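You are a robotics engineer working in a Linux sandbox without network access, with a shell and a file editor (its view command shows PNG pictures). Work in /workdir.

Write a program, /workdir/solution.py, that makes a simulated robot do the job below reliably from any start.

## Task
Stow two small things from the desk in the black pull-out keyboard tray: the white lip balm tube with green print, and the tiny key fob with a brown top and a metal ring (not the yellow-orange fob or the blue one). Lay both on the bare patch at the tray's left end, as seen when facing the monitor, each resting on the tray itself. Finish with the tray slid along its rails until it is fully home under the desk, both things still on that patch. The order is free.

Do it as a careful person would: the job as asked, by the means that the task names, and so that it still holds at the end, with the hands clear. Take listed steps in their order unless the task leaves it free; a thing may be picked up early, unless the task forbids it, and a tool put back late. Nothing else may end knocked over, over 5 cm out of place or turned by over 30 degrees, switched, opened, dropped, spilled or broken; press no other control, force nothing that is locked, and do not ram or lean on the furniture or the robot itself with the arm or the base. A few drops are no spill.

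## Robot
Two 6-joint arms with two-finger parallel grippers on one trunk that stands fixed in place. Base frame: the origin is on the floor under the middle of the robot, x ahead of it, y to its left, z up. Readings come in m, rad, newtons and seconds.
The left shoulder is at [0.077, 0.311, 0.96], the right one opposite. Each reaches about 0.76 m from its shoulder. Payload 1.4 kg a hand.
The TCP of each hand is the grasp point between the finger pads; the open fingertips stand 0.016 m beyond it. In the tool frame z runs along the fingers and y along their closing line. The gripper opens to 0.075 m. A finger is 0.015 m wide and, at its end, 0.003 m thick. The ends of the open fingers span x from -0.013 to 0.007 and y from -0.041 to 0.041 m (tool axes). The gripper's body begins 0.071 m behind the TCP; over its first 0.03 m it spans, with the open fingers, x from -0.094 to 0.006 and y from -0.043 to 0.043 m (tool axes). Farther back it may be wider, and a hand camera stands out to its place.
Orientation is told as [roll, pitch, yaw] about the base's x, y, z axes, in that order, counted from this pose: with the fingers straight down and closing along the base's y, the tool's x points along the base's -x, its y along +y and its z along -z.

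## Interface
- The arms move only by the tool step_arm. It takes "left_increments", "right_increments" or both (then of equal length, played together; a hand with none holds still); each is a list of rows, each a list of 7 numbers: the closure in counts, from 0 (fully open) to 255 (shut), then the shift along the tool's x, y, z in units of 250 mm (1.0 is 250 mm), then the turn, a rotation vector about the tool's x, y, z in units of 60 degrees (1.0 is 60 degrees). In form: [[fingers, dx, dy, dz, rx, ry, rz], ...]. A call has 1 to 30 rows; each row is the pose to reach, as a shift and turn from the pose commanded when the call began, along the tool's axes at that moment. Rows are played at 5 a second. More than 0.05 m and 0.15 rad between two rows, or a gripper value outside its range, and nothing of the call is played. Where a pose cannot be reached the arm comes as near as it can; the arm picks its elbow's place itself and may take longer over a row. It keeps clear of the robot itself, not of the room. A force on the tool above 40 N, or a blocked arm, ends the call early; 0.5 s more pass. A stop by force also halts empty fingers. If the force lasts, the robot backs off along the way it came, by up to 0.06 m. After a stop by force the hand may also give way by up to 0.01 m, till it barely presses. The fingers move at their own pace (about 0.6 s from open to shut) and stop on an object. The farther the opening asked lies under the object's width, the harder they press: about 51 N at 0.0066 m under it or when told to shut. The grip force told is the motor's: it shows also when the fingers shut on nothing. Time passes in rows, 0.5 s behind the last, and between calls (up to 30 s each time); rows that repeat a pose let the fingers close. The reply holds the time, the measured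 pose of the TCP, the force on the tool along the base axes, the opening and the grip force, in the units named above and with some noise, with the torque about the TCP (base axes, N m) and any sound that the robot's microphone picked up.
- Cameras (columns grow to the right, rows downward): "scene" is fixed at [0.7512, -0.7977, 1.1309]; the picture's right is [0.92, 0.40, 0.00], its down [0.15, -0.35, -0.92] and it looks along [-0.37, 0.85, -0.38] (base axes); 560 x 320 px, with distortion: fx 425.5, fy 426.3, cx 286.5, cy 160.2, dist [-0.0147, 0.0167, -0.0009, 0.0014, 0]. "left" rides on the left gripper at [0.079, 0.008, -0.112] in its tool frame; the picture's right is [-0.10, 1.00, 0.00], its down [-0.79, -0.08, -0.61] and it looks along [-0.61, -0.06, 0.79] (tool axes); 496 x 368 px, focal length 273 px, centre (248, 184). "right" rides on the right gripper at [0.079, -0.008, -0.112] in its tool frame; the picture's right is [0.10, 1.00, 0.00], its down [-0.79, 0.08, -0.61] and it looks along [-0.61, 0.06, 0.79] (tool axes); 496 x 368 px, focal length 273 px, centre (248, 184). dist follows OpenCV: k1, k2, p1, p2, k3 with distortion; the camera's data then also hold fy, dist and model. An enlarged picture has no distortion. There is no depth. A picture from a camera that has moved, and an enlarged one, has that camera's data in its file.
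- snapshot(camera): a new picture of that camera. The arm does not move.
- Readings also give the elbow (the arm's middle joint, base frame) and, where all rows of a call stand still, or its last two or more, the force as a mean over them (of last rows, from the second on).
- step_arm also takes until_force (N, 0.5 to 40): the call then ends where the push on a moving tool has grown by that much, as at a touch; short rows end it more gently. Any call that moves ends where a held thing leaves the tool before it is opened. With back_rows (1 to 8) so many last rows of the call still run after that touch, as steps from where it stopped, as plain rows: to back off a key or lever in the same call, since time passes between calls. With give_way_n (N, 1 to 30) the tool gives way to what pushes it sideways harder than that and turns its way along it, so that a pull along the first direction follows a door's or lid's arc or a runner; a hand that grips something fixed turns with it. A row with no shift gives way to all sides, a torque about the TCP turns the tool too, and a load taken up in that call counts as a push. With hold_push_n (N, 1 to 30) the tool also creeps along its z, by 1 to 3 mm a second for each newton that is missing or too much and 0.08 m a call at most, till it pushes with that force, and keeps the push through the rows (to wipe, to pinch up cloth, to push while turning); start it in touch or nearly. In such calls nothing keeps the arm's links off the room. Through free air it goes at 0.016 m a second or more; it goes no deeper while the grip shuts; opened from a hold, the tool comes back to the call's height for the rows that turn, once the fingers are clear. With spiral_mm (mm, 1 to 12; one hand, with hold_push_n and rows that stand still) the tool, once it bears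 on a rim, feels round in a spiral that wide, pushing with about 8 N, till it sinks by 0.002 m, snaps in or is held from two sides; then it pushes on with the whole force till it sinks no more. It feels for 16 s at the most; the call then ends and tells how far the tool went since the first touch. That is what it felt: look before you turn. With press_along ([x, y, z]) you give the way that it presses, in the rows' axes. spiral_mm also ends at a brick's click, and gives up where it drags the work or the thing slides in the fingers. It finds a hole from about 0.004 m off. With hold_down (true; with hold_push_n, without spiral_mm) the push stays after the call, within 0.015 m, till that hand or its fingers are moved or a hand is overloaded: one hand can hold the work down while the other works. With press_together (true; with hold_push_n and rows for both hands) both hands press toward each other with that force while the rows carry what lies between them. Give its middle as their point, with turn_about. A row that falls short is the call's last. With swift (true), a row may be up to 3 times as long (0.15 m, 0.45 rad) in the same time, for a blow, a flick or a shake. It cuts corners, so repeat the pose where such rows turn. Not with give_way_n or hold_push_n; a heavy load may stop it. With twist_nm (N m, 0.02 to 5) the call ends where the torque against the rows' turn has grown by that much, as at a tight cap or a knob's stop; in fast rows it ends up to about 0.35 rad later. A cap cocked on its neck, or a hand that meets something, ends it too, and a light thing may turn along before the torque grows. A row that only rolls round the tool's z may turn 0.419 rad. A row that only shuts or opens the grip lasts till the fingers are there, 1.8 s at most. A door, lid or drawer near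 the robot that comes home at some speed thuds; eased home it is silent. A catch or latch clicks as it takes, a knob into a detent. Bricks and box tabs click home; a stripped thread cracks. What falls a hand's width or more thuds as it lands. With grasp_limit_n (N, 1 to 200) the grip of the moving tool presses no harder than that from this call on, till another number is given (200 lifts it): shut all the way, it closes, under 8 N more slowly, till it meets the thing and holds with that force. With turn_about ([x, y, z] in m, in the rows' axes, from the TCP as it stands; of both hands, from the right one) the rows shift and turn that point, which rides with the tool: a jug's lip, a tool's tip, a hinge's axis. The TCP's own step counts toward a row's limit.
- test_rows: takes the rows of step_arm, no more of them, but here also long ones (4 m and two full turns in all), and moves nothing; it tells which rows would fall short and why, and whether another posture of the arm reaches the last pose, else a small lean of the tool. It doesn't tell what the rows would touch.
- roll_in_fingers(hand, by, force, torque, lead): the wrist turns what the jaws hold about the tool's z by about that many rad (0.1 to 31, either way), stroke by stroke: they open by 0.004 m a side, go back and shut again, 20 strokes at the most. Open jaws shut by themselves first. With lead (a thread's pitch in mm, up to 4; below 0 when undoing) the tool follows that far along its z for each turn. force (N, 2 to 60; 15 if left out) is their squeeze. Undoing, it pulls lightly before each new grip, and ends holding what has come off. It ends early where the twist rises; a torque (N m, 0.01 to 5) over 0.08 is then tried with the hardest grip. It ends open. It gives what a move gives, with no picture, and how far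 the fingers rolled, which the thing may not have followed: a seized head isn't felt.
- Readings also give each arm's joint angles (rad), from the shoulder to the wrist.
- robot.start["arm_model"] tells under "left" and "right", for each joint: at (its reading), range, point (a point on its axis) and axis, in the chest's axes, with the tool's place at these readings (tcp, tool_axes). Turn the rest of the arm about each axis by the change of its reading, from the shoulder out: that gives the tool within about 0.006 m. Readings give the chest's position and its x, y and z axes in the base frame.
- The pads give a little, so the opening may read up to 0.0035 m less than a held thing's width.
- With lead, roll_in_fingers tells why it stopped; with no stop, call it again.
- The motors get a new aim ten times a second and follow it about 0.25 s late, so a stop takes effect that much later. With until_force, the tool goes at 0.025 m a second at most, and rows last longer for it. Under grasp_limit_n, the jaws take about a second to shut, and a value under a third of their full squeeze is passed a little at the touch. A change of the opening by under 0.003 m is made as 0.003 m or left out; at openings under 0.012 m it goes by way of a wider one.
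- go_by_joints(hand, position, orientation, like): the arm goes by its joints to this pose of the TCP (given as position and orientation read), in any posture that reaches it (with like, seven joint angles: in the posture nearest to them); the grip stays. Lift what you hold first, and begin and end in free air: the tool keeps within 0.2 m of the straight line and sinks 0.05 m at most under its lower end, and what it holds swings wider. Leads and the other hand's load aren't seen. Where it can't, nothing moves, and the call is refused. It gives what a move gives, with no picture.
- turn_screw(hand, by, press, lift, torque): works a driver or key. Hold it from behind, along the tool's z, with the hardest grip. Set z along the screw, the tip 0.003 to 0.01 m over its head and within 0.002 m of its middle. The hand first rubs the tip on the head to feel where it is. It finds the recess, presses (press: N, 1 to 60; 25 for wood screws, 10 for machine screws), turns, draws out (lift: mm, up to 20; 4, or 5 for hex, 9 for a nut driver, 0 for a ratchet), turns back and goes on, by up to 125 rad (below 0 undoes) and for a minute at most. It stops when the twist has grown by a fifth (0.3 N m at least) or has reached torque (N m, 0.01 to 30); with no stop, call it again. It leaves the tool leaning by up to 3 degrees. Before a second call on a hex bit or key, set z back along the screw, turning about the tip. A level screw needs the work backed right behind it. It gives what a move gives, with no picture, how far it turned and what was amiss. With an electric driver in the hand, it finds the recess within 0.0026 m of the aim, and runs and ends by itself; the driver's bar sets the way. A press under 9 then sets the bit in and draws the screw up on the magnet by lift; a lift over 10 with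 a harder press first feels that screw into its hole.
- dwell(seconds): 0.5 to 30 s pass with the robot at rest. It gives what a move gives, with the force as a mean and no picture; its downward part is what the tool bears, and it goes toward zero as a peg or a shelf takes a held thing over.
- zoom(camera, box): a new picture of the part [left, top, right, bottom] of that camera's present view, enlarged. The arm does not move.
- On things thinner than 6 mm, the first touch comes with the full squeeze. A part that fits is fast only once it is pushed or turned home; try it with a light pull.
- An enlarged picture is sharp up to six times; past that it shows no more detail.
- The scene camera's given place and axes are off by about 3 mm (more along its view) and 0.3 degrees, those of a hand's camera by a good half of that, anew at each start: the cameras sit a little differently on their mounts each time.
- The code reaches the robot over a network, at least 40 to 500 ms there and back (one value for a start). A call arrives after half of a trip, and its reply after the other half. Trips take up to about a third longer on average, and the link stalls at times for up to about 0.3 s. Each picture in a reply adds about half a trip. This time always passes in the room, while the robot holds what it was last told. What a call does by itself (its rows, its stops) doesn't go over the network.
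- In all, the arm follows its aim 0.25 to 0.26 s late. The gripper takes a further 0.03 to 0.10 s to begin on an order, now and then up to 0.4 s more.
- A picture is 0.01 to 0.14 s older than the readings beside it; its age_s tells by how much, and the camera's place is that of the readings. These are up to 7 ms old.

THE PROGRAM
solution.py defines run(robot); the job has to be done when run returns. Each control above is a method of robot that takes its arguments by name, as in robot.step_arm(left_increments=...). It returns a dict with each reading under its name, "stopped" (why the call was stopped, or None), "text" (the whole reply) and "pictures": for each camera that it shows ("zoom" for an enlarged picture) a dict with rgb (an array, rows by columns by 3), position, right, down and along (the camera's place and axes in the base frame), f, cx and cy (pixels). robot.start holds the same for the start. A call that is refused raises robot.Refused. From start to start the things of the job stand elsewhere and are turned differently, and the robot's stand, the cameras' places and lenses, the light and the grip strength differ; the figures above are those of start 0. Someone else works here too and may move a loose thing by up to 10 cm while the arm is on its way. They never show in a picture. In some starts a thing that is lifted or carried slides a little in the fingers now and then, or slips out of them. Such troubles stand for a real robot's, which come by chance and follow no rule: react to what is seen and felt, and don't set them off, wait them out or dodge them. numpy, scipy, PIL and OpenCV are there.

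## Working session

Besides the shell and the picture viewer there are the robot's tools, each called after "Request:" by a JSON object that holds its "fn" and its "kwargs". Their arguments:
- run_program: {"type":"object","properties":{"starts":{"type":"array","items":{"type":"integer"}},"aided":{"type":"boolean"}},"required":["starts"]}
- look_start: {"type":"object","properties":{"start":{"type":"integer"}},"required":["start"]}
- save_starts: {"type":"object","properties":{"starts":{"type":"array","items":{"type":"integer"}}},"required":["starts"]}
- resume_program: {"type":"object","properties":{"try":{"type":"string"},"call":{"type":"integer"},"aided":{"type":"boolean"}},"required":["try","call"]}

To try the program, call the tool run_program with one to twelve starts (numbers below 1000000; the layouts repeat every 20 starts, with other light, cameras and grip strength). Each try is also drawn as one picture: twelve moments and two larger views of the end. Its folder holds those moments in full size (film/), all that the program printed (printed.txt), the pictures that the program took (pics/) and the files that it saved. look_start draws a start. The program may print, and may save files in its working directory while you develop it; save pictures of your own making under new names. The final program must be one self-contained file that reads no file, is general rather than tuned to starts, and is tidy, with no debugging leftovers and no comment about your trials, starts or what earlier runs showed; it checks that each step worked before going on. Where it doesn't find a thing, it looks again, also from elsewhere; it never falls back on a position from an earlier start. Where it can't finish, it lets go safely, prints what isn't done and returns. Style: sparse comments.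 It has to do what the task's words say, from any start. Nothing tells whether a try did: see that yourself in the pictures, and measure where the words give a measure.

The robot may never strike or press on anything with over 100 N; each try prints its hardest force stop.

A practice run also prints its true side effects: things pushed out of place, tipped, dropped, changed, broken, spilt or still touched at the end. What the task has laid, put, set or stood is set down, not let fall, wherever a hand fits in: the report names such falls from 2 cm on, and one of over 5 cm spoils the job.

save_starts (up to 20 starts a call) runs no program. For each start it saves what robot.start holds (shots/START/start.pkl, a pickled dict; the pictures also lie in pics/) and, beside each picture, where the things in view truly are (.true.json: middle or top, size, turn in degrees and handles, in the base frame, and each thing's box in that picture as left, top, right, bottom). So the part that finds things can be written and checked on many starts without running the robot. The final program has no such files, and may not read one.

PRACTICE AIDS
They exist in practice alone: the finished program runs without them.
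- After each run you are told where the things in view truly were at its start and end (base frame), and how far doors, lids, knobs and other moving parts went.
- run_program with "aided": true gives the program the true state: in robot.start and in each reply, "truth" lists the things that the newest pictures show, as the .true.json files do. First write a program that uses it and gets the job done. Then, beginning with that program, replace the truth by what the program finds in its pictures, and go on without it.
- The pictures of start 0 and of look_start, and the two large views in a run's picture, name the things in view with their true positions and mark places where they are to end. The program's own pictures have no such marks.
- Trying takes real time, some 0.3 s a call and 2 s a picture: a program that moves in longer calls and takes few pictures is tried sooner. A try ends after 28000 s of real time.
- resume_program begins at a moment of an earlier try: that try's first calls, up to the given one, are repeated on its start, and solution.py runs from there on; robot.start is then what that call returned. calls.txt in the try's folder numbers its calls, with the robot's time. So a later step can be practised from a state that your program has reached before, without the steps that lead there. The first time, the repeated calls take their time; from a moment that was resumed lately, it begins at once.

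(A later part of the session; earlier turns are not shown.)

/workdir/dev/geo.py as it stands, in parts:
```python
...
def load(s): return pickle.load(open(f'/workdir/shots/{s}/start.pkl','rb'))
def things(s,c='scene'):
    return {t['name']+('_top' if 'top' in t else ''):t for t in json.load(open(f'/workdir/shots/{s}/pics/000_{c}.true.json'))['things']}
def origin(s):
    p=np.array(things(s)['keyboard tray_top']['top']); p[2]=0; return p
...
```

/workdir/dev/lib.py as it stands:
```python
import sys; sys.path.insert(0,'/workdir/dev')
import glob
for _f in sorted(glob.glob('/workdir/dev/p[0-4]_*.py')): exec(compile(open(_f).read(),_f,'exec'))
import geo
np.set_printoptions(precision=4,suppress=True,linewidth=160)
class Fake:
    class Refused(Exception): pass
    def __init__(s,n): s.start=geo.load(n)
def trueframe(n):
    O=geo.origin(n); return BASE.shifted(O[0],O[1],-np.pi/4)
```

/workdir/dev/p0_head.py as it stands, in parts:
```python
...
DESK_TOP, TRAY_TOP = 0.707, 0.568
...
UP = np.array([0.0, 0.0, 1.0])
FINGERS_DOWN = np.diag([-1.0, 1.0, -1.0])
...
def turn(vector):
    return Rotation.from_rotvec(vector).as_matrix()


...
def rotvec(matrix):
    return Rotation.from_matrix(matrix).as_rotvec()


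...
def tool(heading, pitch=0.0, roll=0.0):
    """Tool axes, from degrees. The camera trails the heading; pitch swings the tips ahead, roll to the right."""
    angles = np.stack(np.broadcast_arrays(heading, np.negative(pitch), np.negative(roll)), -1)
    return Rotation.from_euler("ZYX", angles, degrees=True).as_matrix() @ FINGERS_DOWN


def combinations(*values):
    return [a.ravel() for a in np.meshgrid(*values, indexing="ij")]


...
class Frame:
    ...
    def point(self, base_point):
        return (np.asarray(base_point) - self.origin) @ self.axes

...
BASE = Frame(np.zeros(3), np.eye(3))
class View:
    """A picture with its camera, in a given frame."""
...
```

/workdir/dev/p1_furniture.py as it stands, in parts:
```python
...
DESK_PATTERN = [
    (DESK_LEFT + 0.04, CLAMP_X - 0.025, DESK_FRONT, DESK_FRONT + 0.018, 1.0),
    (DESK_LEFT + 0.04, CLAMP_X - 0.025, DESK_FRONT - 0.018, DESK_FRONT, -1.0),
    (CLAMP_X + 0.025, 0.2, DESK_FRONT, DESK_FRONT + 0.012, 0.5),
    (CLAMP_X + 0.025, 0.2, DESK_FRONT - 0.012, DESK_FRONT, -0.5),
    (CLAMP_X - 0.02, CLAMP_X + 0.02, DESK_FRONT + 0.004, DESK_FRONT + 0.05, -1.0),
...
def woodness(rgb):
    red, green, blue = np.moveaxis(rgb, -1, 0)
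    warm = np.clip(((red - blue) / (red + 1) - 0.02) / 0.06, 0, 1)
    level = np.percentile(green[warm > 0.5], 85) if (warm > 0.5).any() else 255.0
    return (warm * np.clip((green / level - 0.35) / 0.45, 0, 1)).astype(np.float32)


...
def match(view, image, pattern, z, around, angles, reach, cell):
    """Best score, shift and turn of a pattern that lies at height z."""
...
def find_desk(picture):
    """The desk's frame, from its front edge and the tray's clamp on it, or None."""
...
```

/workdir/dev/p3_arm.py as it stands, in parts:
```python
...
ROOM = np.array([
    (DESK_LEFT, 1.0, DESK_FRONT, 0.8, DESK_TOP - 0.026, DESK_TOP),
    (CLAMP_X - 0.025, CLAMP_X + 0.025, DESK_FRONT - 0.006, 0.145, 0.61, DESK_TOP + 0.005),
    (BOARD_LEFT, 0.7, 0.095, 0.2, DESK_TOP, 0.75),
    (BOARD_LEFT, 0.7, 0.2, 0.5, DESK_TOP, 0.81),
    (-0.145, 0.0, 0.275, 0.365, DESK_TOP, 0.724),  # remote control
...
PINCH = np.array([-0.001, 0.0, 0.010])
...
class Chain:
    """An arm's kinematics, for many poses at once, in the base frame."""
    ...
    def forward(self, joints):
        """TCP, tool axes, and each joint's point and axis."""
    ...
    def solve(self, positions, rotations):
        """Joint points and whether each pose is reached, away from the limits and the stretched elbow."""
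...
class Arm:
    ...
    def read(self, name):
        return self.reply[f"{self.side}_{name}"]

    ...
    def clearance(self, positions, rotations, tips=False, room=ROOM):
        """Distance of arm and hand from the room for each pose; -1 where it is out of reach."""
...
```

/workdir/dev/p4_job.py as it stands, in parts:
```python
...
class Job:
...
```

```bash
cd /workdir; cat > /tmp/b.py <<'E'
exec(open('/workdir/dev/lib.py').read())
import pickle
rows=[]
for run in ['006_start4','007_start1','007_start2','007_start3','007_start11']:
    L=pickle.load(open(f'/workdir/runs/{run}/log.pkl','rb'))
    st=L[0][2]; ch=Chain(st,'right')
    def meas(r): return np.array(r['right_position']), Rotation.from_euler('xyz',r['right_orientation']).as_matrix()@FINGERS_DOWN
    cmd=meas(st)
    for nm,kw,r,_ in L[1:]:
        if nm!='step_arm' or 'right_increments' not in kw: continue
        row=np.array(kw['right_increments'][-1])
        cmd=(cmd[0]+cmd[1]@row[1:4]*.25, cmd[1]@turn(row[4:]*np.pi/3))
        if r['stopped']: cmd=meas(r); continue
        q=np.array(r['right_joint angles'])[None]
        tcp,rot,pts,ax=ch.forward(q)
        J=np.concatenate([np.cross(ax,tcp[:,None]-pts),ax],-1)[0]
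        m=meas(r); e=np.r_[cmd[0]-m[0],rotvec(cmd[1]@m[1].T)]
        idx=[0,1,3,4,5,6]
        dq=np.linalg.solve(J[idx].T,e); tau=-J[idx]@np.r_[r['right_force'],r['right_moment']]
        rows.append(np.r_[dq,tau])
rows=np.array(rows)
print(len(rows))
for j in range(6):
    a,b=rows[:,j],rows[:,6+j]; k=np.median(b[np.abs(a)>np.percentile(np.abs(a),70)]/a[np.abs(a)>np.percentile(np.abs(a),70)])
    print(j,k.round(1),np.std(b-k*a).round(2),np.std(b).round(2),np.abs(b).max().round(1))
print(st['arm_model']['right']['range'])
E
python /tmp/b.py; python - <<'E'
import sys; sys.path.insert(0,'/workdir/dev'); import geo
t=geo.things(4)
for k in t:
    if 'key' in k and 'fob' not in k and 'tray' not in k: continue
    print(k,t[k])
E
```

```text
152
0 70.7 0.4 1.23 3.5
1 38.0 1.83 1.55 5.1
2 47.4 3.2 1.36 5.5
3 -2.2 0.71 0.71 2.1
4 12.2 0.3 0.38 1.8
5 2.5 0.07 0.08 0.3
[[-2.58309, 3.01942], [-1.53589, 2.05949], [0.0, 0.0], [0.03491, 3.05433], [-1.53589, 1.53589], [0.03491, 3.10669], [-2.05949, 2.05949]]
lip balm {'name': 'lip balm', 'centre': [0.396, 0.099, 0.715], 'size': [0.016, 0.016, 0.06], 'yaw': -45.0, 'tilt': 90, 'foot_top_z': [0.705, 0.725], 'box': [282, 139, 296, 151]}
keyboard tray_top {'name': 'keyboard tray', 'top': [0.416, -0.119, 0.568], 'size': [0.104, 0.18], 'yaw': -45.0}
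brown key fob {'name': 'brown key fob', 'centre': [0.411, 0.245, 0.712], 'size': [0.038, 0.035, 0.012], 'yaw': -58.0, 'tilt': 3, 'foot_top_z': [0.705, 0.719], 'box': [266, 123, 283, 128]}
keyboard tray {'name': 'keyboard tray', 'centre': [0.643, -0.284, 0.558], 'handles': [[0.338, -0.199, 0.558]], 'moves': 'slides', 'axis': [-0.71, -0.71, 0.0], 'now': 0.24, 'shut_open': [0.0, 0.24], 'box': [279, 197, 575, 324]}
lip balm cap {'name': 'lip balm cap', 'centre': [0.378, 0.079, 0.715], 'size': [0.017, 0.016, 0.021], 'yaw': -45.0, 'tilt': 90, 'foot_top_z': [0.705, 0.725], 'box': [277, 145, 287, 156]}
brown key fob's button {'name': "brown key fob's button", 'centre': [0.426, 0.24, 0.72], 'handles': [[0.426, 0.24, 0.723]], 'moves': 'slides', 'axis': [-0.05, -0.03, -1.0], 'now': -0.0, 'shut_open': [0.0, 0.004]}
white remote's on button {'name': "white remote's on button", 'centre': [0.538, 0.177, 0.723], 'handles': [[0.538, 0.177, 0.725]], 'moves': 'slides', 'axis': [0.0, 0.0, -1.0], 'now': -0.0, 'shut_open': [0.0, 0.001]}
white remote's cooler button {'name': "white remote's cooler button", 'centre': [0.552, 0.163, 0.723], 'handles': [[0.552, 0.163, 0.725]], 'moves': 'slides', 'axis': [0.0, 0.0, -1.0], 'now': -0.0, 'shut_open': [0.0, 0.001]}
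white remote's warmer button {'name': "white remote's warmer button", 'centre': [0.558, 0.18, 0.723], 'handles': [[0.558, 0.18, 0.725]], 'moves': 'slides', 'axis': [0.0, 0.0, -1.0], 'now': -0.0, 'shut_open': [0.0, 0.001]}
left clamp knob {'name': 'left clamp knob', 'centre': [0.442, 0.021, 0.637], 'handles': [[0.442, 0.021, 0.629]], 'moves': 'turns', 'axis': [0.0, 0.0, 1.0], 'pivot': [0.442, 0.021, 0.63], 'now': 0.0, 'shut_open': [0.0, 90.0], 'box': [308, 187, 327, 198]}
white remote's mode button {'name': "white remote's mode button", 'centre': [0.572, 0.166, 0.723], 'handles': [[0.572, 0.166, 0.725]], 'moves': 'slides', 'axis': [0.0, 0.0, -1.0], 'now': -0.0, 'shut_open': [0.0, 0.001]}
white remote control {'name': 'white remote control', 'centre': [0.588, 0.161, 0.715], 'size': [0.042, 0.138, 0.016], 'yaw': 72.0, 'tilt': 0, 'foot_top_z': [0.707, 0.723], 'box': [322, 122, 376, 132]}
```

```bash
cd /workdir; cat > /tmp/b.py <<'E'
exec(open('/workdir/dev/lib.py').read())
import pickle
rows=[]
idx=[0,1,3,4,5,6]
def ik(ch,q,p,R):
    q=q.copy()
    for _ in range(30):
        tcp,rot,pts,ax=ch.forward(q[None])
        J=np.concatenate([np.cross(ax,tcp[:,None]-pts),ax],-1)[0]
        e=np.r_[p-tcp[0],rotvec(R@rot[0].T)]
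        q[idx]+=np.linalg.solve(J[idx].T,e)
    return q
for run in ['006_start4','007_start1','007_start2','007_start3','007_start11']:
    L=pickle.load(open(f'/workdir/runs/{run}/log.pkl','rb'))
    st=L[0][2]; ch=Chain(st,'right'); F=trueframe(int(run.split('start')[1]))
    def meas(r): return np.array(r['right_position']), Rotation.from_euler('xyz',r['right_orientation']).as_matrix()@FINGERS_DOWN
    cmd=meas(st)
    for nm,kw,r,_ in L[1:]:
        if nm!='step_arm' or 'right_increments' not in kw: continue
        row=np.array(kw['right_increments'][-1])
        cmd=(cmd[0]+cmd[1]@row[1:4]*.25, cmd[1]@turn(row[4:]*np.pi/3))
        if r['stopped']: cmd=meas(r); continue
        q=np.array(r['right_joint angles'])
        tcp,rot,pts,ax=ch.forward(q[None])
        J=np.concatenate([np.cross(ax,tcp[:,None]-pts),ax],-1)[0]
        m=meas(r)
        dq=(ik(ch,q,*cmd)-ik(ch,q,*m))[idx]; tau=-J[idx]@np.r_[r['right_force'],r['right_moment']]
        rows.append(np.r_[dq,tau])
        if run in('006_start4','007_start2'):
            tr=[x['now'] for x in r['truth'] if x['name']=='keyboard tray' and 'now' in x]
            print((F.point(m[0]+m[1]@PINCH)*1000).round(),((cmd[0]-m[0])@F.axes*1000).round(),(np.array(r['right_force'])@F.axes).round(),np.round(q[idx],2),(dq*1000).round(),tau.round(1),tr)
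rows=np.array(rows)
print(len(rows))
for j in range(6):
    a,b=rows[:,j],rows[:,6+j]; k=np.median(b[np.abs(a)>np.percentile(np.abs(a),70)]/a[np.abs(a)>np.percentile(np.abs(a),70)])
    print(j,k.round(1),np.std(b-k*a).round(2),np.std(b).round(2),np.abs(b).max().round(1))
E
python /tmp/b.py
```

```text
[  84. -316.  969.] [-2.  1.  1.] [ 1.  2. -0.] [-0.4  -0.06  1.89  1.31  1.58 -0.4 ] [ 3. -6.  2.  4. -6.  1.] [-0.2 -0.1  0.3  0.4  0.1 -0.1] [0.24]
[  83. -317.  970.] [-1.  1.  0.] [2. 1. 0.] [-0.41 -0.07  1.89  1.32  1.57 -0.4 ] [ 4. -0. -1.  2. -4. -0.] [-0.   0.   0.6  0.5  0.  -0. ] [0.24]
[ 135. -165.  659.] [-2.  1. -3.] [-2. -1.  4.] [-0.37  0.88  2.39 -0.56  0.83 -0.98] [  2.  16.  -2. -12.  -9.  -2.] [-0.2  0.5 -0.8 -0.3  0.3 -0.1] [0.24]
[ 135. -165.  557.] [-3.  2. -1.] [0. 0. 4.] [-0.37  1.32  2.16 -0.75  0.83 -0.99] [  5.   8.   1. -13.  -6.   4.] [-0.1  1.2  0.2  0.2  0.3 -0.1] [0.24]
[ 135. -164.  556.] [-4.  2. -1.] [ 1. -2.  3.] [-0.37  1.32  2.16 -0.76  0.83 -0.99] [  7.  10.   1. -11. -10.   5.] [ 0.6  0.8 -0.   0.1 -0.1 -0.1] [0.24]
[ 132. -152.  557.] [-2. -0. -2.] [ 1. -0.  0.] [-0.33  1.33  2.15 -0.79  0.83 -0.95] [ 3.  8. -1. -7.  2.  7.] [ 0.2  0.2  0.2  0.1 -0.1  0. ] [0.24]
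[ 130. -141.  557.] [-0. -1. -2.] [ 1. -1.  5.] [-0.3   1.33  2.14 -0.81  0.84 -0.91] [-1.  8. -3. -4.  2.  2.] [0.4 1.4 0.2 0.3 0.2 0. ] [0.24]
[ 132. -132.  557.] [-2. -0. -2.] [-1. -1.  2.] [-0.27  1.33  2.12 -0.81  0.86 -0.88] [  4.   9.  -0. -13.   6.  11.] [-0.1  0.1 -0.5 -0.1  0.2 -0. ] [0.24]
[ 131. -128.  557.] [-1.  7. -2.] [-1. -7.  7.] [-0.26  1.33  2.12 -0.81  0.86 -0.84] [ 21.   9. -12. -12.  11.   9.] [ 1.6  0.5 -1.4 -0.2 -0.1  0. ] [0.24]
[ 130. -127.  557.] [ 0. 15. -2.] [ -1. -13.  14.] [-0.26  1.33  2.12 -0.83  0.87 -0.8 ] [ 35.  24. -27. -43.  -5.   4.] [ 3.   1.6 -2.3 -0.3 -0.1  0. ] [0.2398]
[ 130. -121.  557.] [ 0. 19. -2.] [ -1. -13.  14.] [-0.25  1.35  2.11 -0.86  0.86 -0.77] [ 43.  28. -35. -48.  -4.   5.] [ 2.9  1.7 -2.4 -0.2  0.  -0. ] [0.234]
[ 130. -110.  557.] [ 0. 18. -2.] [ -2. -14.  14.] [-0.23  1.37  2.09 -0.91  0.84 -0.73] [ 40.  27. -38. -39.  -5.   2.] [ 3.1  1.1 -3.  -0.5  0.1 -0.1] [0.2238]
[130. -79. 556.] [ 0. 17. -1.] [ -1. -14.  12.] [-0.18  1.44  2.02 -1.03  0.81 -0.62] [ 40.  20. -37. -28.  13.   0.] [ 3.2  1.2 -2.3 -0.   0.1 -0.1] [0.1939]
[130. -48. 555.] [-0. 16. -0.] [ -1. -13.  13.] [-0.14  1.52  1.93 -1.17  0.78 -0.5 ] [ 40.  10. -33. -10.  28.  -3.] [ 2.8  1.5 -2.1  0.3  0.4 -0.1] [0.1638]
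[130. -17. 555.] [-0. 15. -0.] [ -2. -14.  12.] [-0.09  1.6   1.83 -1.28  0.78 -0.39] [ 36.   8. -35.   2.  31.  -4.] [ 2.9  0.6 -2.4  0.4  0.5 -0. ] [0.1343]
[131.  13. 555.] [-1. 15. -0.] [ -1. -13.  11.] [-0.04  1.68  1.7  -1.38  0.78 -0.29] [ 36.   8. -40.  11.  38.  -4.] [ 2.9  0.6 -1.9  0.6  0.5 -0.1] [0.1061]
[130.  45. 556.] [-0. 14. -1.] [ -1. -14.  11.] [ 0.    1.77  1.54 -1.46  0.8  -0.19] [ 31.   2. -35.  31.  43.  -4.] [ 3.1  0.8 -1.4  1.   0.4 -0. ] [0.0759]
[130.  75. 556.] [-0. 14. -1.] [ -1. -15.  11.] [ 0.05  1.88  1.35 -1.5   0.82 -0.1 ] [ 31.   3. -38.  41.  51.  -5.] [ 3.1  0.3 -1.4  1.2  0.5 -0.1] [0.047]
[130.  84. 557.] [ 0. 14. -1.] [ -2. -15.   9.] [ 0.06  1.92  1.27 -1.5   0.82 -0.08] [ 32.   2. -37.  45.  59.  -3.] [ 2.6 -0.7 -1.7  1.   0.6 -0.1] [0.0376]
[129.  94. 556.] [ 0. 14. -1.] [ -2. -16.  11.] [ 0.08  1.92  1.23 -1.48  0.84 -0.08] [ 31.   1. -40.  51.  58.  -3.] [ 2.7  0.3 -1.2  1.5  0.7 -0. ] [0.0281]
[129.  99. 557.] [ 1. 13. -1.] [ -4. -16.  13.] [ 0.08  1.93  1.21 -1.46  0.84 -0.08] [ 29.  -0. -35.  52.  57.  -5.] [ 2.3  0.7 -1.1  1.7  1.  -0.1] [0.0234]
[129. 102. 557.] [ 0. 14. -1.] [ -3. -14.  10.] [ 0.09  1.93  1.2  -1.45  0.84 -0.08] [ 32.   1. -41.  54.  62.  -4.] [ 2.2  0.2 -1.1  1.4  0.8 -0. ] [0.0205]
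[129. 106. 557.] [ 1. 14. -1.] [ -3. -16.  12.] [ 0.1   1.94  1.18 -1.44  0.85 -0.08] [ 31.   2. -42.  56.  61.  -4.] [ 2.5  0.6 -1.   1.6  0.8 -0. ] [0.0163]
[129. 110. 557.] [ 1. 14. -2.] [ -4. -16.  10.] [ 0.1   1.94  1.16 -1.42  0.85 -0.08] [ 32.   4. -44.  55.  64.  -3.] [ 2.1 -0.5 -1.6  1.2  0.9 -0.1] [0.0125]
[129. 114. 557.] [ 1. 14. -2.] [ -2. -15.  11.] [ 0.11  1.95  1.14 -1.41  0.86 -0.07] [ 30.   5. -44.  53.  61.  -2.] [ 2.6  0.6 -0.9  1.5  0.6 -0.1] [0.008]
[129. 120. 557.] [ 0. 13. -1.] [ -5. -17.  15.] [ 0.12  1.96  1.1  -1.39  0.86 -0.07] [ 30.  -7. -24.  55.  67.  -3.] [ 1.8  1.7 -0.5  2.1  1.1 -0.2] [0.0024]
[129. 123. 557.] [ 1. 14. -2.] [ -3. -17.  12.] [ 0.12  1.97  1.08 -1.38  0.87 -0.07] [ 30.  -5. -32.  65.  65.  -4.] [ 2.8  0.4 -1.   1.6  0.7 -0.1] [-0.0]
[129. 123. 557.] [ 1. 17. -1.] [ -5. -21.  15.] [ 0.12  1.98  1.07 -1.39  0.87 -0.07] [ 36.  -9. -40.  85.  74.  -4.] [ 2.9  0.2 -1.5  2.   1.1 -0.2] [-0.0]
[129. 123. 557.] [ 1. 21. -2.] [ -5. -23.  14.] [ 0.12  1.98  1.06 -1.4   0.87 -0.07] [ 41.  -8. -56. 106.  80.  -7.] [ 3.5 -0.9 -2.1  1.8  1.  -0.2] [-0.0]
[128.  91. 549.] [5. 2. 7.] [ 1.  1. -4.] [ 0.09  1.91  1.27 -1.44  0.88 -0.09] [ -6. -12.   2.  -6.  -4.  -9.] [-0.  -1.6 -0.7 -0.8 -0.2 -0. ] [0.0]
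[127. -64. 553.] [5. 1. 3.] [-2.  2. -3.] [-0.14  1.46  1.99 -1.07  0.82 -0.62] [ -3. -14.  -0.  11.   8.  -5.] [-1.  -1.1 -0.4 -0.4  0.2 -0.1] [0.0]
[ 131. -318.  971.] [ 1.  1. -1.] [-1.  1.  0.] [-0.4  -0.08  1.9   1.32  1.58 -0.4 ] [ -4.   9.  -6.  -2. -11.  -4.] [-0.3  0.  -0.2 -0.2  0.2 -0.1] [0.24]
[ 132. -317.  970.] [1. 1. 0.] [-0. -0.  0.] [-0.4  -0.07  1.89  1.32  1.57 -0.4 ] [-0.  3. -3. -1. -4. -4.] [ 0.   0.  -0.1 -0.1 -0.   0. ] [0.24]
[ 200. -175.  657.] [ 1.  1. -1.] [-2.  1.  6.] [-0.42  0.89  2.33 -0.46  0.81 -1.04] [-2.  7. -2. -9. -9. -6.] [-0.5  1.1 -0.4 -0.1  0.6 -0.1] [0.24]
[ 201. -175.  558.] [-1.  0. -2.] [ 1. -0.  6.] [-0.42  1.31  2.12 -0.66  0.81 -1.05] [-1. 11. -6. -5. -7.  1.] [0.2 1.9 0.5 0.4 0.3 0. ] [0.24]
[ 201. -175.  555.] [-1.  1. -2.] [-1. -0.  5.] [-0.42  1.32  2.11 -0.67  0.8  -1.05] [ 0.  8. -6.  2. -8. -1.] [-0.1  1.2 -0.1  0.1  0.3 -0. ] [0.24]
[ 201. -165.  556.] [-2.  0. -2.] [ 1. -1.  3.] [-0.4   1.32  2.1  -0.69  0.8  -1.01] [ 4.  7. -3.  1.  3.  3.] [0.4 0.9 0.2 0.2 0.  0. ] [0.24]
[ 201. -154.  557.] [-2.  0. -3.] [ 0. -1.  2.] [-0.37  1.32  2.09 -0.71  0.81 -0.97] [ 6.  7. -5.  4.  7.  4.] [ 0.3  0.5 -0.   0.1  0.   0. ] [0.24]
[ 201. -145.  557.] [-1.  1. -3.] [-0. -1.  4.] [-0.34  1.33  2.08 -0.72  0.83 -0.94] [ 8.  9. -8.  2.  9.  6.] [ 0.3  0.9 -0.1  0.1  0.2 -0. ] [0.24]
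[ 200. -135.  557.] [-1.  0. -3.] [ 1. -1.  3.] [-0.31  1.33  2.06 -0.74  0.84 -0.9 ] [ 6.  9. -8.  1.  9.  5.] [0.4 1.1 0.3 0.3 0.1 0. ] [0.24]
[ 199. -132.  554.] [-0.  8. -1.] [-0. -6.  6.] [-0.3   1.34  2.06 -0.75  0.85 -0.87] [ 13.  14. -14. -23. -14.   5.] [ 1.4  0.8 -0.9 -0.1 -0.1  0. ] [0.24]
[ 198. -132.  550.] [ 1. 17.  3.] [-0. -8.  7.] [-0.3   1.36  2.05 -0.77  0.85 -0.84] [ 26.  13. -21. -42. -32.   8.] [ 2.   0.8 -1.3 -0.3 -0.2 -0. ] [0.2398]
[ 198. -128.  547.] [ 2. 23.  6.] [  1. -11.  10.] [-0.29  1.38  2.04 -0.8   0.86 -0.8 ] [ 35.  13. -28. -57. -45.  10.] [ 3.2  1.3 -1.4 -0.2 -0.4  0. ] [0.2388]
[ 197. -119.  546.] [ 2. 24.  7.] [ -1. -12.  11.] [-0.28  1.4   2.02 -0.85  0.84 -0.75] [ 39.  10. -34. -44. -40.  -4.] [ 3.   1.  -2.3 -0.4 -0.2 -0.1] [0.2305]
[197. -89. 544.] [ 3. 24.  9.] [ -1. -11.   8.] [-0.23  1.47  1.96 -0.97  0.81 -0.63] [ 38.   8. -33. -55. -32.  -1.] [ 2.7 -0.1 -2.3 -0.4 -0.2 -0. ] [0.2019]
[197. -59. 541.] [ 3. 24. 12.] [ -1. -12.   9.] [-0.18  1.55  1.87 -1.09  0.79 -0.52] [ 36.   1. -35. -51. -26.   5.] [ 2.9  0.  -2.3 -0.3 -0.  -0.1] [0.1744]
[197. -28. 539.] [ 3. 24. 14.] [ -1. -11.   5.] [-0.13  1.63  1.76 -1.22  0.78 -0.39] [ 34.  -5. -36. -42. -13.   1.] [ 2.5 -1.  -2.2 -0.3  0.  -0. ] [0.1461]
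[197.   1. 536.] [ 3. 24. 17.] [ -0. -10.   7.] [-0.09  1.72  1.63 -1.3   0.78 -0.28] [ 36.  -8. -36. -43.   3.   1.] [ 2.7  0.4 -1.3  0.3  0.1 -0.1] [0.1198]
[198.  31. 533.] [ 2. 25. 20.] [ -1. -11.   7.] [-0.04  1.82  1.46 -1.36  0.79 -0.19] [ 35.  -9. -42. -40.   5.   9.] [ 2.5 -0.  -1.3  0.5  0.3 -0. ] [0.0948]
[200.  60. 530.] [ 1. 26. 23.] [ -1. -13.   7.] [ 0.    1.94  1.25 -1.4   0.82 -0.09] [ 37. -21. -33. -28.  14.  -1.] [ 2.8 -0.9 -1.6  0.6  0.3 -0. ] [0.0711]
[199.  70. 530.] [ 1. 25. 23.] [ -2. -13.   7.] [ 0.02  1.96  1.2  -1.38  0.83 -0.09] [ 36. -22. -34. -21.  14.   0.] [ 2.6 -0.8 -1.4  0.7  0.4  0. ] [0.0615]
[200.  80. 529.] [ 1. 26. 24.] [ -3. -15.  10.] [ 0.04  1.97  1.16 -1.35  0.85 -0.08] [ 35. -22. -36. -17.  13.   0.] [ 2.6 -0.3 -1.4  1.1  0.7  0. ] [0.0526]
[200.  90. 529.] [ 1. 25. 24.] [ -3. -14.   7.] [ 0.05  1.98  1.1  -1.31  0.86 -0.08] [ 34. -24. -32. -14.  16.  -0.] [ 2.5 -1.4 -1.8  0.6  0.5 -0. ] [0.0428]
[201.  94. 529.] [ 0. 26. 25.] [ -2. -13.   7.] [ 0.06  1.99  1.08 -1.3   0.87 -0.08] [ 35. -24. -33. -17.  16.   0.] [ 2.5 -1.  -1.5  0.7  0.5 -0. ] [0.0399]
[200.  97. 528.] [ 0. 26. 25.] [ -3. -14.   7.] [ 0.06  1.99  1.06 -1.29  0.87 -0.08] [ 36. -23. -35. -15.  19.   1.] [ 2.4 -1.1 -1.6  0.7  0.5 -0. ] [0.0366]
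[201. 103. 528.] [ 0. 25. 25.] [  0. -11.   3.] [ 0.07  2.    1.03 -1.26  0.88 -0.08] [ 34. -25. -28. -19.  18.   1.] [ 3.1 -1.9 -1.6  0.   0.   0. ] [0.032]
[201. 106. 528.] [-0. 26. 25.] [ -1. -12.   6.] [ 0.07  2.01  1.01 -1.25  0.88 -0.08] [ 34. -25. -31. -20.  18.   2.] [ 2.8 -0.8 -1.2  0.6  0.3 -0. ] [0.029]
[201. 109. 524.] [-0. 26. 29.] [ -1. -11.   4.] [ 0.08  2.01  0.99 -1.22  0.9  -0.08] [ 31. -21. -36. -34.   6.   2.] [ 2.3 -1.8 -1.6  0.2  0.3  0. ] [0.0275]
[201. 111. 521.] [ 0. 28. 32.] [ -4. -15.  12.] [ 0.09  2.02  0.97 -1.2   0.91 -0.08] [ 32. -25. -37. -36.   2.   2.] [ 2.   0.6 -0.6  1.5  0.9 -0. ] [0.0273]
[201. 113. 519.] [ 0. 30. 34.] [ -3. -11.   5.] [ 0.09  2.04  0.94 -1.18  0.91 -0.08] [ 35. -29. -37. -36.   6.   3.] [ 1.7 -1.4 -1.4  0.4  0.6 -0.1] [0.0271]
[201. 116. 516.] [ 0. 32. 37.] [ -3. -14.   6.] [ 0.09  2.05  0.91 -1.16  0.92 -0.08] [ 37. -32. -36. -42.   8.   3.] [ 2.5 -2.2 -2.   0.3  0.5 -0.1] [0.0266]
[201. 119. 514.] [ 0. 32. 38.] [ -1. -14.   6.] [ 0.1   2.06  0.88 -1.13  0.92 -0.08] [ 36. -33. -36. -47.   6.   3.] [ 3.1 -1.6 -1.5  0.5  0.3  0.1] [0.0243]
[200. 124. 514.] [ 1. 32. 39.] [ -3. -15.  10.] [ 0.11  2.06  0.86 -1.09  0.92 -0.08] [ 35. -20. -47. -64.   8.   4.] [ 2.6  0.  -0.7  1.2  0.7  0. ] [0.0191]
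[199. 129. 513.] [ 1. 30. 39.] [ -6. -18.  16.] [ 0.12  2.06  0.83 -1.04  0.93 -0.08] [ 31.  -4. -58. -93.   7.   4.] [ 1.9  1.2 -0.3  1.8  1.3 -0.1] [0.0127]
[199. 134. 513.] [ 2. 30. 40.] [ -7. -21.  19.] [ 0.12  2.05  0.82 -1.    0.93 -0.08] [  30.    9.  -69. -112.    9.    5.] [ 2.   1.6 -0.3  2.   1.6 -0.2] [0.0077]
[199. 135. 513.] [ 2. 33. 40.] [ -7. -19.  18.] [ 0.12  2.05  0.81 -1.    0.94 -0.08] [  33.   24. -106.  -93.    9.    6.] [ 1.5  1.4 -0.3  1.8  1.6 -0.2] [0.0066]
[199. 137. 513.] [ 2. 35. 40.] [ -8. -21.  20.] [ 0.13  2.05  0.8  -0.98  0.94 -0.08] [  34.   43. -142.  -85.    9.    6.] [ 1.4  2.1  0.   2.1  1.8 -0.3] [0.0045]
[194.  98. 548.] [7. 9. 8.] [-1. -0.  1.] [ 0.07  1.92  1.18 -1.37  0.87 -0.09] [  0.   6. -48.  11.  -3.  -5.] [-0.6 -0.  -0.1  0.1  0.2 -0.1] [0.0045]
[195. -80. 555.] [6. 5. 1.] [-0.  1. -4.] [-0.21  1.44  1.97 -0.97  0.79 -0.69] [  2.   3. -20.  -4.   1.  10.] [-0.5 -1.1 -0.1 -0.3 -0.2  0. ] [0.0045]
152
0 74.7 0.4 1.23 3.5
1 47.6 186.23 1.55 5.1
2 36.9 288.62 1.36 5.5
3 -0.0 0.71 0.71 2.1
4 12.4 0.3 0.38 1.8
5 3.8 0.07 0.08 0.3
```

```bash
cd /workdir; cat /tmp/t.py; cat > /tmp/c.py <<'E'
exec(open('/workdir/dev/lib.py').read())
for n in range(40):
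    F=trueframe(n); st=geo.load(n)
    t={}
    for c in('scene','left','right'): t.update(geo.things(n,c))
    f=t.get("brown key fob's button"); y=t.get('brown key fob')
    fr=find_desk(st['pictures']['scene'])
    view=View(st['pictures']['scene'],BASE)
    sc=match(view,woodness(view.rgb),DESK_PATTERN,DESK_TOP,fr.origin[:2],[rotvec(fr.axes)[2]],0.002,0.001)[0]
    m=[F.point(t[k]['centre'])[:2].round(3) for k in('microphone stand','microphone boom') if k in t]
    print(n,(F.point(f['centre'])[:2]*1000).round() if f else None,round((y['yaw']+45+180)%360-180) if y else None,'err',(F.point(fr.origin)[:2]*1000).round(),np.degrees(rotvec(F.axes.T@fr.axes)[2]).round(1),'at mic',(F.point(fr.origin+fr.axes@[-.38,.3,0])[:2]*1000-[-380,300]).round(),round(sc,2),m, F.point(Chain(st,'left').points[0])[:2].round(2))
E
python /tmp/c.py
```

```text
exec(open('/workdir/dev/lib.py').read())
import time
def ang(rot):
    h, p, r = Rotation.from_matrix(rot @ FINGERS_DOWN).as_euler("ZYX", degrees=True)
    return f"({h:.0f},{-p:.0f},{-r:.0f})"
for n in range(20):
    j=Job(Fake(n)); f=trueframe(n); j.left.frame=j.right.frame=f
    th={}
    for c in ('scene','left','right'): th.update(geo.things(n,c))
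    fob,balm=j.things
    k=th['brown key fob']; a=np.radians(k['yaw']-45)
    c=f.point(k['centre'])-spin(a)@[0.010,-0.011,0]
    sf=Sighting(c[0],c[1],a,DESK_TOP,1); sb=Sighting(-0.168,0.137,np.pi/2,DESK_TOP,1)
    j.seen={fob:sf,balm:sb}
    line=f'{n} base {f.point(j.left.chain.points[0])[:2]} '
    for t,s in ((fob,sf),(balm,sb)):
        t0=time.time()
        g=j.plan_grasp(t,s); held=g[1].T@spin(s.angle); t1=time.time()
        p=j.plan_place(t,held,0.0); t2=time.time()
        ax=p[1]@held
        j.seen[t]=Sighting(*p[0][:2],np.arctan2(ax[1,0],ax[0,0]),TRAY_TOP,1); j.laid[t]=1
        cl=min(j.left.clearance(p[0]+np.outer([0,.04,.07,.1,.17],UP),np.tile(p[1],(5,1,1))))
        j.left.command=j.left.to_base(np.append(g[0][:2],CARRY_HEIGHT),g[1])
        e=j.left.near((-0.015,DESK_FRONT+0.03,CARRY_HEIGHT+0.008),p[1]); way=j.left.route(e,LOW_OVER_DESK); line+=" e"+ang(e[1])
        line+=f'| {g[0][:2]}{ang(g[1])} c{j.left.clearance(g[0][None],g[1][None])[0]:.3f} -> {p[0][:2]}{ang(p[1])} c{cl:.3f} g{gaps(j.seen[t].place(t.FOOT),j.neighbour(t,True)):.3f} m{patch_margin(j.seen[t].place(t.FOOT)):.3f} way{len(way) if way else None} {t1-t0:.1f}s {t2-t1:.1f}s'
    pp=j.plan_push()
    print(line,'| push',pp(-0.15)[0][0].round(2),ang(pp(-0.15)[1]),ang(pp(0.13)[1]))
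0 [-359.  153.] 102 err [-8.  3.] -0.2 at mic [-7.  5.] 1.68 [array([-0.372,  0.441]), array([-0.368,  0.446])] [-0.6  -0.01]
1 [-307.  229.] -26 err [-11.  10.] -0.8 at mic [-7. 15.] 1.67 [array([-0.368,  0.445])] [-0.55 -0.06]
2 [-206.  257.] 121 err [ 7. -6.] -0.2 at mic [ 8. -4.] 1.55 [array([-0.368,  0.445])] [-0.5   0.04]
3 None 40 err [8. 5.] -0.5 at mic [10.  8.] 1.45 [array([-0.372,  0.441]), array([-0.369,  0.445])] [-0.55 -0.06]
4 [-247.  261.] -13 err [ 6. -2.] 0.0 at mic [ 6. -2.] 1.93 [] [-0.55  0.04]
5 [-226.  129.] -126 err [-9. 12.] -0.5 at mic [-6. 15.] 1.75 [] [-0.6  -0.01]
6 [-225.  119.] -168 err [-0.  8.] -0.5 at mic [ 2. 11.] 1.82 [array([-0.368,  0.445])] [-0.55 -0.01]
7 [-234.  274.] -12 err [3. 6.] 0.3 at mic [2. 4.] 1.54 [array([-0.372,  0.441]), array([-0.369,  0.445])] [-0.55 -0.06]
8 [-244.  103.] -160 err [-7.  4.] 0.0 at mic [-7.  4.] 1.78 [] [-0.55  0.04]
9 [-229.  165.] -16 err [-1. 10.] -0.2 at mic [ 0. 12.] 1.57 [array([-0.368,  0.445])] [-0.5  -0.06]
10 [-235.  252.] 127 err [-1. -3.] 0.5 at mic [-3. -6.] 1.65 [] [-0.5  -0.01]
11 [-305.  260.] -66 err [ 7. -1.] 0.0 at mic [ 7. -1.] 1.61 [array([-0.371,  0.441]), array([-0.368,  0.445])] [-0.5  -0.06]
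12 [-302.  282.] -88 err [-14.  11.] -0.8 at mic [-10.  15.] 1.65 [array([-0.368,  0.445])] [-0.5   0.04]
13 None -89 err [-6.  1.] 0.3 at mic [-8. -1.] 1.78 [array([-0.371,  0.442]), array([-0.368,  0.445])] [-0.55 -0.01]
14 [-238.  158.] 19 err [-15.   4.] 0.3 at mic [-17.   2.] 1.59 [array([-0.368,  0.446])] [-0.6  -0.01]
15 [-249.  252.] -123 err [14.  0.] 0.3 at mic [12. -1.] 1.57 [array([-0.368,  0.445])] [-0.55 -0.01]
16 [-368.  252.] -108 err [ 6. -7.] 0.5 at mic [  4. -10.] 1.53 [array([-0.368,  0.445])] [-0.55 -0.06]
17 [-297.  249.] 140 err [-1.  2.] -0.5 at mic [1. 5.] 1.77 [array([-0.372,  0.441]), array([-0.368,  0.446])] [-0.6  -0.01]
18 [-325.  168.] 89 err [ 8. -6.] -0.2 at mic [10. -5.] 1.46 [] [-0.55 -0.01]
19 [-350.  175.] -6 err [ 2. -3.] 0.3 at mic [ 0. -5.] 1.62 [array([-0.371,  0.441]), array([-0.368,  0.445])] [-0.55  0.04]
20 [-359.  153.] 102 err [-7.  2.] 0.0 at mic [-7.  2.] 1.6 [] [-0.6  -0.01]
21 [-307.  229.] -26 err [ 5. -1.] -0.2 at mic [6. 0.] 1.71 [array([-0.372,  0.441]), array([-0.368,  0.445])] [-0.55 -0.06]
22 [-206.  257.] 121 err [ 31. -16.] 0.5 at mic [ 29. -19.] 1.57 [array([-0.372,  0.441]), array([-0.368,  0.445])] [-0.5   0.04]
23 [-317.  240.] 40 err [-10.   8.] -0.2 at mic [-9. 10.] 1.53 [array([-0.368,  0.445])] [-0.55 -0.06]
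24 [-247.  261.] -13 err [-2. -2.] -0.2 at mic [-1. -0.] 1.86 [array([-0.368,  0.446])] [-0.55  0.04]
25 [-226.  129.] -126 err [-2. -3.] 0.0 at mic [-2. -3.] 1.71 [] [-0.6  -0.01]
26 [-224.  120.] -168 err [ 8. -2.] 0.0 at mic [ 8. -2.] 1.61 [] [-0.55 -0.01]
27 None -12 err [-2.  3.] 0.5 at mic [-5. -1.] 1.64 [array([-0.372,  0.441]), array([-0.369,  0.445])] [-0.55 -0.06]
28 [-244.  103.] -160 err [-1.  0.] -0.5 at mic [2. 3.] 1.84 [array([-0.372,  0.441]), array([-0.368,  0.446])] [-0.55  0.04]
29 [-229.  165.] -16 err [ 3. -4.] 0.0 at mic [ 3. -4.] 1.73 [array([-0.371,  0.441]), array([-0.368,  0.445])] [-0.5  -0.06]
30 [-235.  252.] 127 err [1. 1.] 0.5 at mic [-2. -2.] 1.61 [] [-0.5  -0.01]
31 [-305.  260.] -66 err [12. -5.] 0.3 at mic [11. -7.] 1.82 [array([-0.371,  0.442]), array([-0.368,  0.446])] [-0.5  -0.06]
32 [-302.  282.] -88 err [-4.  2.] -0.2 at mic [-2.  4.] 1.61 [array([-0.368,  0.445])] [-0.5   0.04]
33 [-187.  274.] -89 err [1. 2.] 0.3 at mic [-1.  0.] 1.9 [array([-0.371,  0.442]), array([-0.368,  0.445])] [-0.55 -0.01]
34 None 19 err [-19.  15.] -0.5 at mic [-16.  19.] 1.65 [array([-0.372,  0.441]), array([-0.368,  0.446])] [-0.6  -0.01]
35 [-249.  252.] -123 err [-1.  1.] 0.0 at mic [-1.  1.] 1.98 [array([-0.368,  0.445])] [-0.55 -0.01]
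36 [-368.  252.] -108 err [-16.   9.] -0.2 at mic [-15.  11.] 1.77 [array([-0.372,  0.441]), array([-0.369,  0.445])] [-0.55 -0.06]
37 [-296.  248.] 140 err [ -1. -10.] 0.3 at mic [ -3. -11.] 1.61 [array([-0.368,  0.445])] [-0.6  -0.01]
38 [-325.  168.] 89 err [-2. 18.] 0.0 at mic [-2. 18.] 1.6 [] [-0.55 -0.01]
39 [-350.  176.] -6 err [ 1. -4.] -0.2 at mic [ 2. -2.] 1.67 [array([-0.372,  0.441]), array([-0.368,  0.446])] [-0.55  0.04]
```

```bash
cd /workdir; cat > /tmp/d.py <<'E'
exec(open('/workdir/dev/lib.py').read())
MIC=ROOM[5:8]
for n in (0,16,2,11,4):
    j=Job(Fake(n)); f=trueframe(n); j.left.frame=j.right.frame=f
    print('base',f.point(j.left.chain.points[0])[:2].round(2))
    for xy in [(-.375,.29),(-.37,.25),(-.31,.28),(-.36,.16),(-.40,.22)]:
        out=[]
        for h in range(-180,180,30):
            sl,p,r=combinations([-15,0,15],np.arange(-8,45,4),np.arange(-10,11,5))
            R=tool(h+sl,p,r); P=np.tile([*xy,.714],(len(R),1))
            ok=j.left.clearance(P,R)>0.006
            c=np.minimum(j.left.clearance(P,R,room=MIC),j.left.clearance(P+0.045*UP,R,room=MIC))
            c=np.minimum(c,j.left.clearance(P-0.07*R[:,:,2],R,room=MIC))
            out.append(int(1000*np.where(ok,c,-0.001).max()))
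        print('  ',xy,out)
E
python /tmp/d.py
```

```text
base [-0.6  -0.01]
   (-0.375, 0.29) [1, -1, -1, -1, 20, 24, 24, 24, 34, 43, 41, 35]
   (-0.37, 0.25) [-1, -1, -1, 47, 56, 56, 41, 39, 72, 78, 77, 71]
   (-0.31, 0.28) [-1, -1, -1, 35, 51, 51, 45, 38, 66, 69, 68, 60]
   (-0.36, 0.16) [5, -1, -1, 79, 104, 115, 115, 100, 78, 110, 122, 104]
   (-0.4, 0.22) [33, -1, -1, 53, 73, 73, 62, 36, 50, 95, 95, 93]
base [-0.55 -0.06]
   (-0.375, 0.29) [0, -1, -1, -1, 13, 21, 28, 26, 29, 42, 42, 42]
   (-0.37, 0.25) [14, -1, -1, -1, 48, 52, 43, 39, 65, 75, 75, 74]
   (-0.31, 0.28) [8, -1, -1, -1, 52, 52, 45, 41, 66, 72, 69, 60]
   (-0.36, 0.16) [72, -1, -1, 74, 104, 115, 115, 100, 77, 110, 133, 118]
   (-0.4, 0.22) [42, -1, -1, -1, 68, 65, 61, 39, 50, 86, 91, 88]
base [-0.5   0.04]
   (-0.375, 0.29) [1, -1, -1, -1, 16, 18, 18, 0, 5, 41, 41, 40]
   (-0.37, 0.25) [5, -1, -1, 43, 53, 53, 42, 24, 12, 53, 64, 64]
   (-0.31, 0.28) [-1, -1, -1, 35, 51, 51, 45, 41, 44, 69, 68, 60]
   (-0.36, 0.16) [7, -1, -1, 14, 41, 46, 46, 16, 16, 32, 41, 41]
   (-0.4, 0.22) [12, -1, -1, 13, 46, 46, 33, 13, -1, 27, 46, 46]
base [-0.5  -0.06]
   (-0.375, 0.29) [17, -1, -1, -1, 10, 17, 27, 28, 27, 40, 40, 39]
   (-0.37, 0.25) [33, -1, -1, -1, 44, 48, 44, 32, 44, 69, 70, 69]
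   (-0.31, 0.28) [32, -1, -1, -1, 52, 52, 45, 41, 65, 72, 69, 60]
   (-0.36, 0.16) [68, -1, -1, 69, 84, 98, 98, 70, 65, 83, 111, 111]
   (-0.4, 0.22) [46, 35, -1, -1, 62, 62, 52, 32, 27, 78, 82, 82]
base [-0.55  0.04]
   (-0.375, 0.29) [2, -1, -1, 6, 20, 24, 27, 19, 28, 44, 41, 34]
   (-0.37, 0.25) [0, -1, -1, 49, 56, 56, 41, 22, 29, 70, 74, 62]
   (-0.31, 0.28) [-1, -1, -1, 35, 50, 50, 45, 37, 66, 68, 67, 57]
   (-0.36, 0.16) [4, -1, -1, 49, 70, 80, 80, 45, 39, 59, 71, 69]
   (-0.4, 0.22) [21, -1, -1, 50, 62, 62, 59, 30, 16, 53, 64, 58]
```

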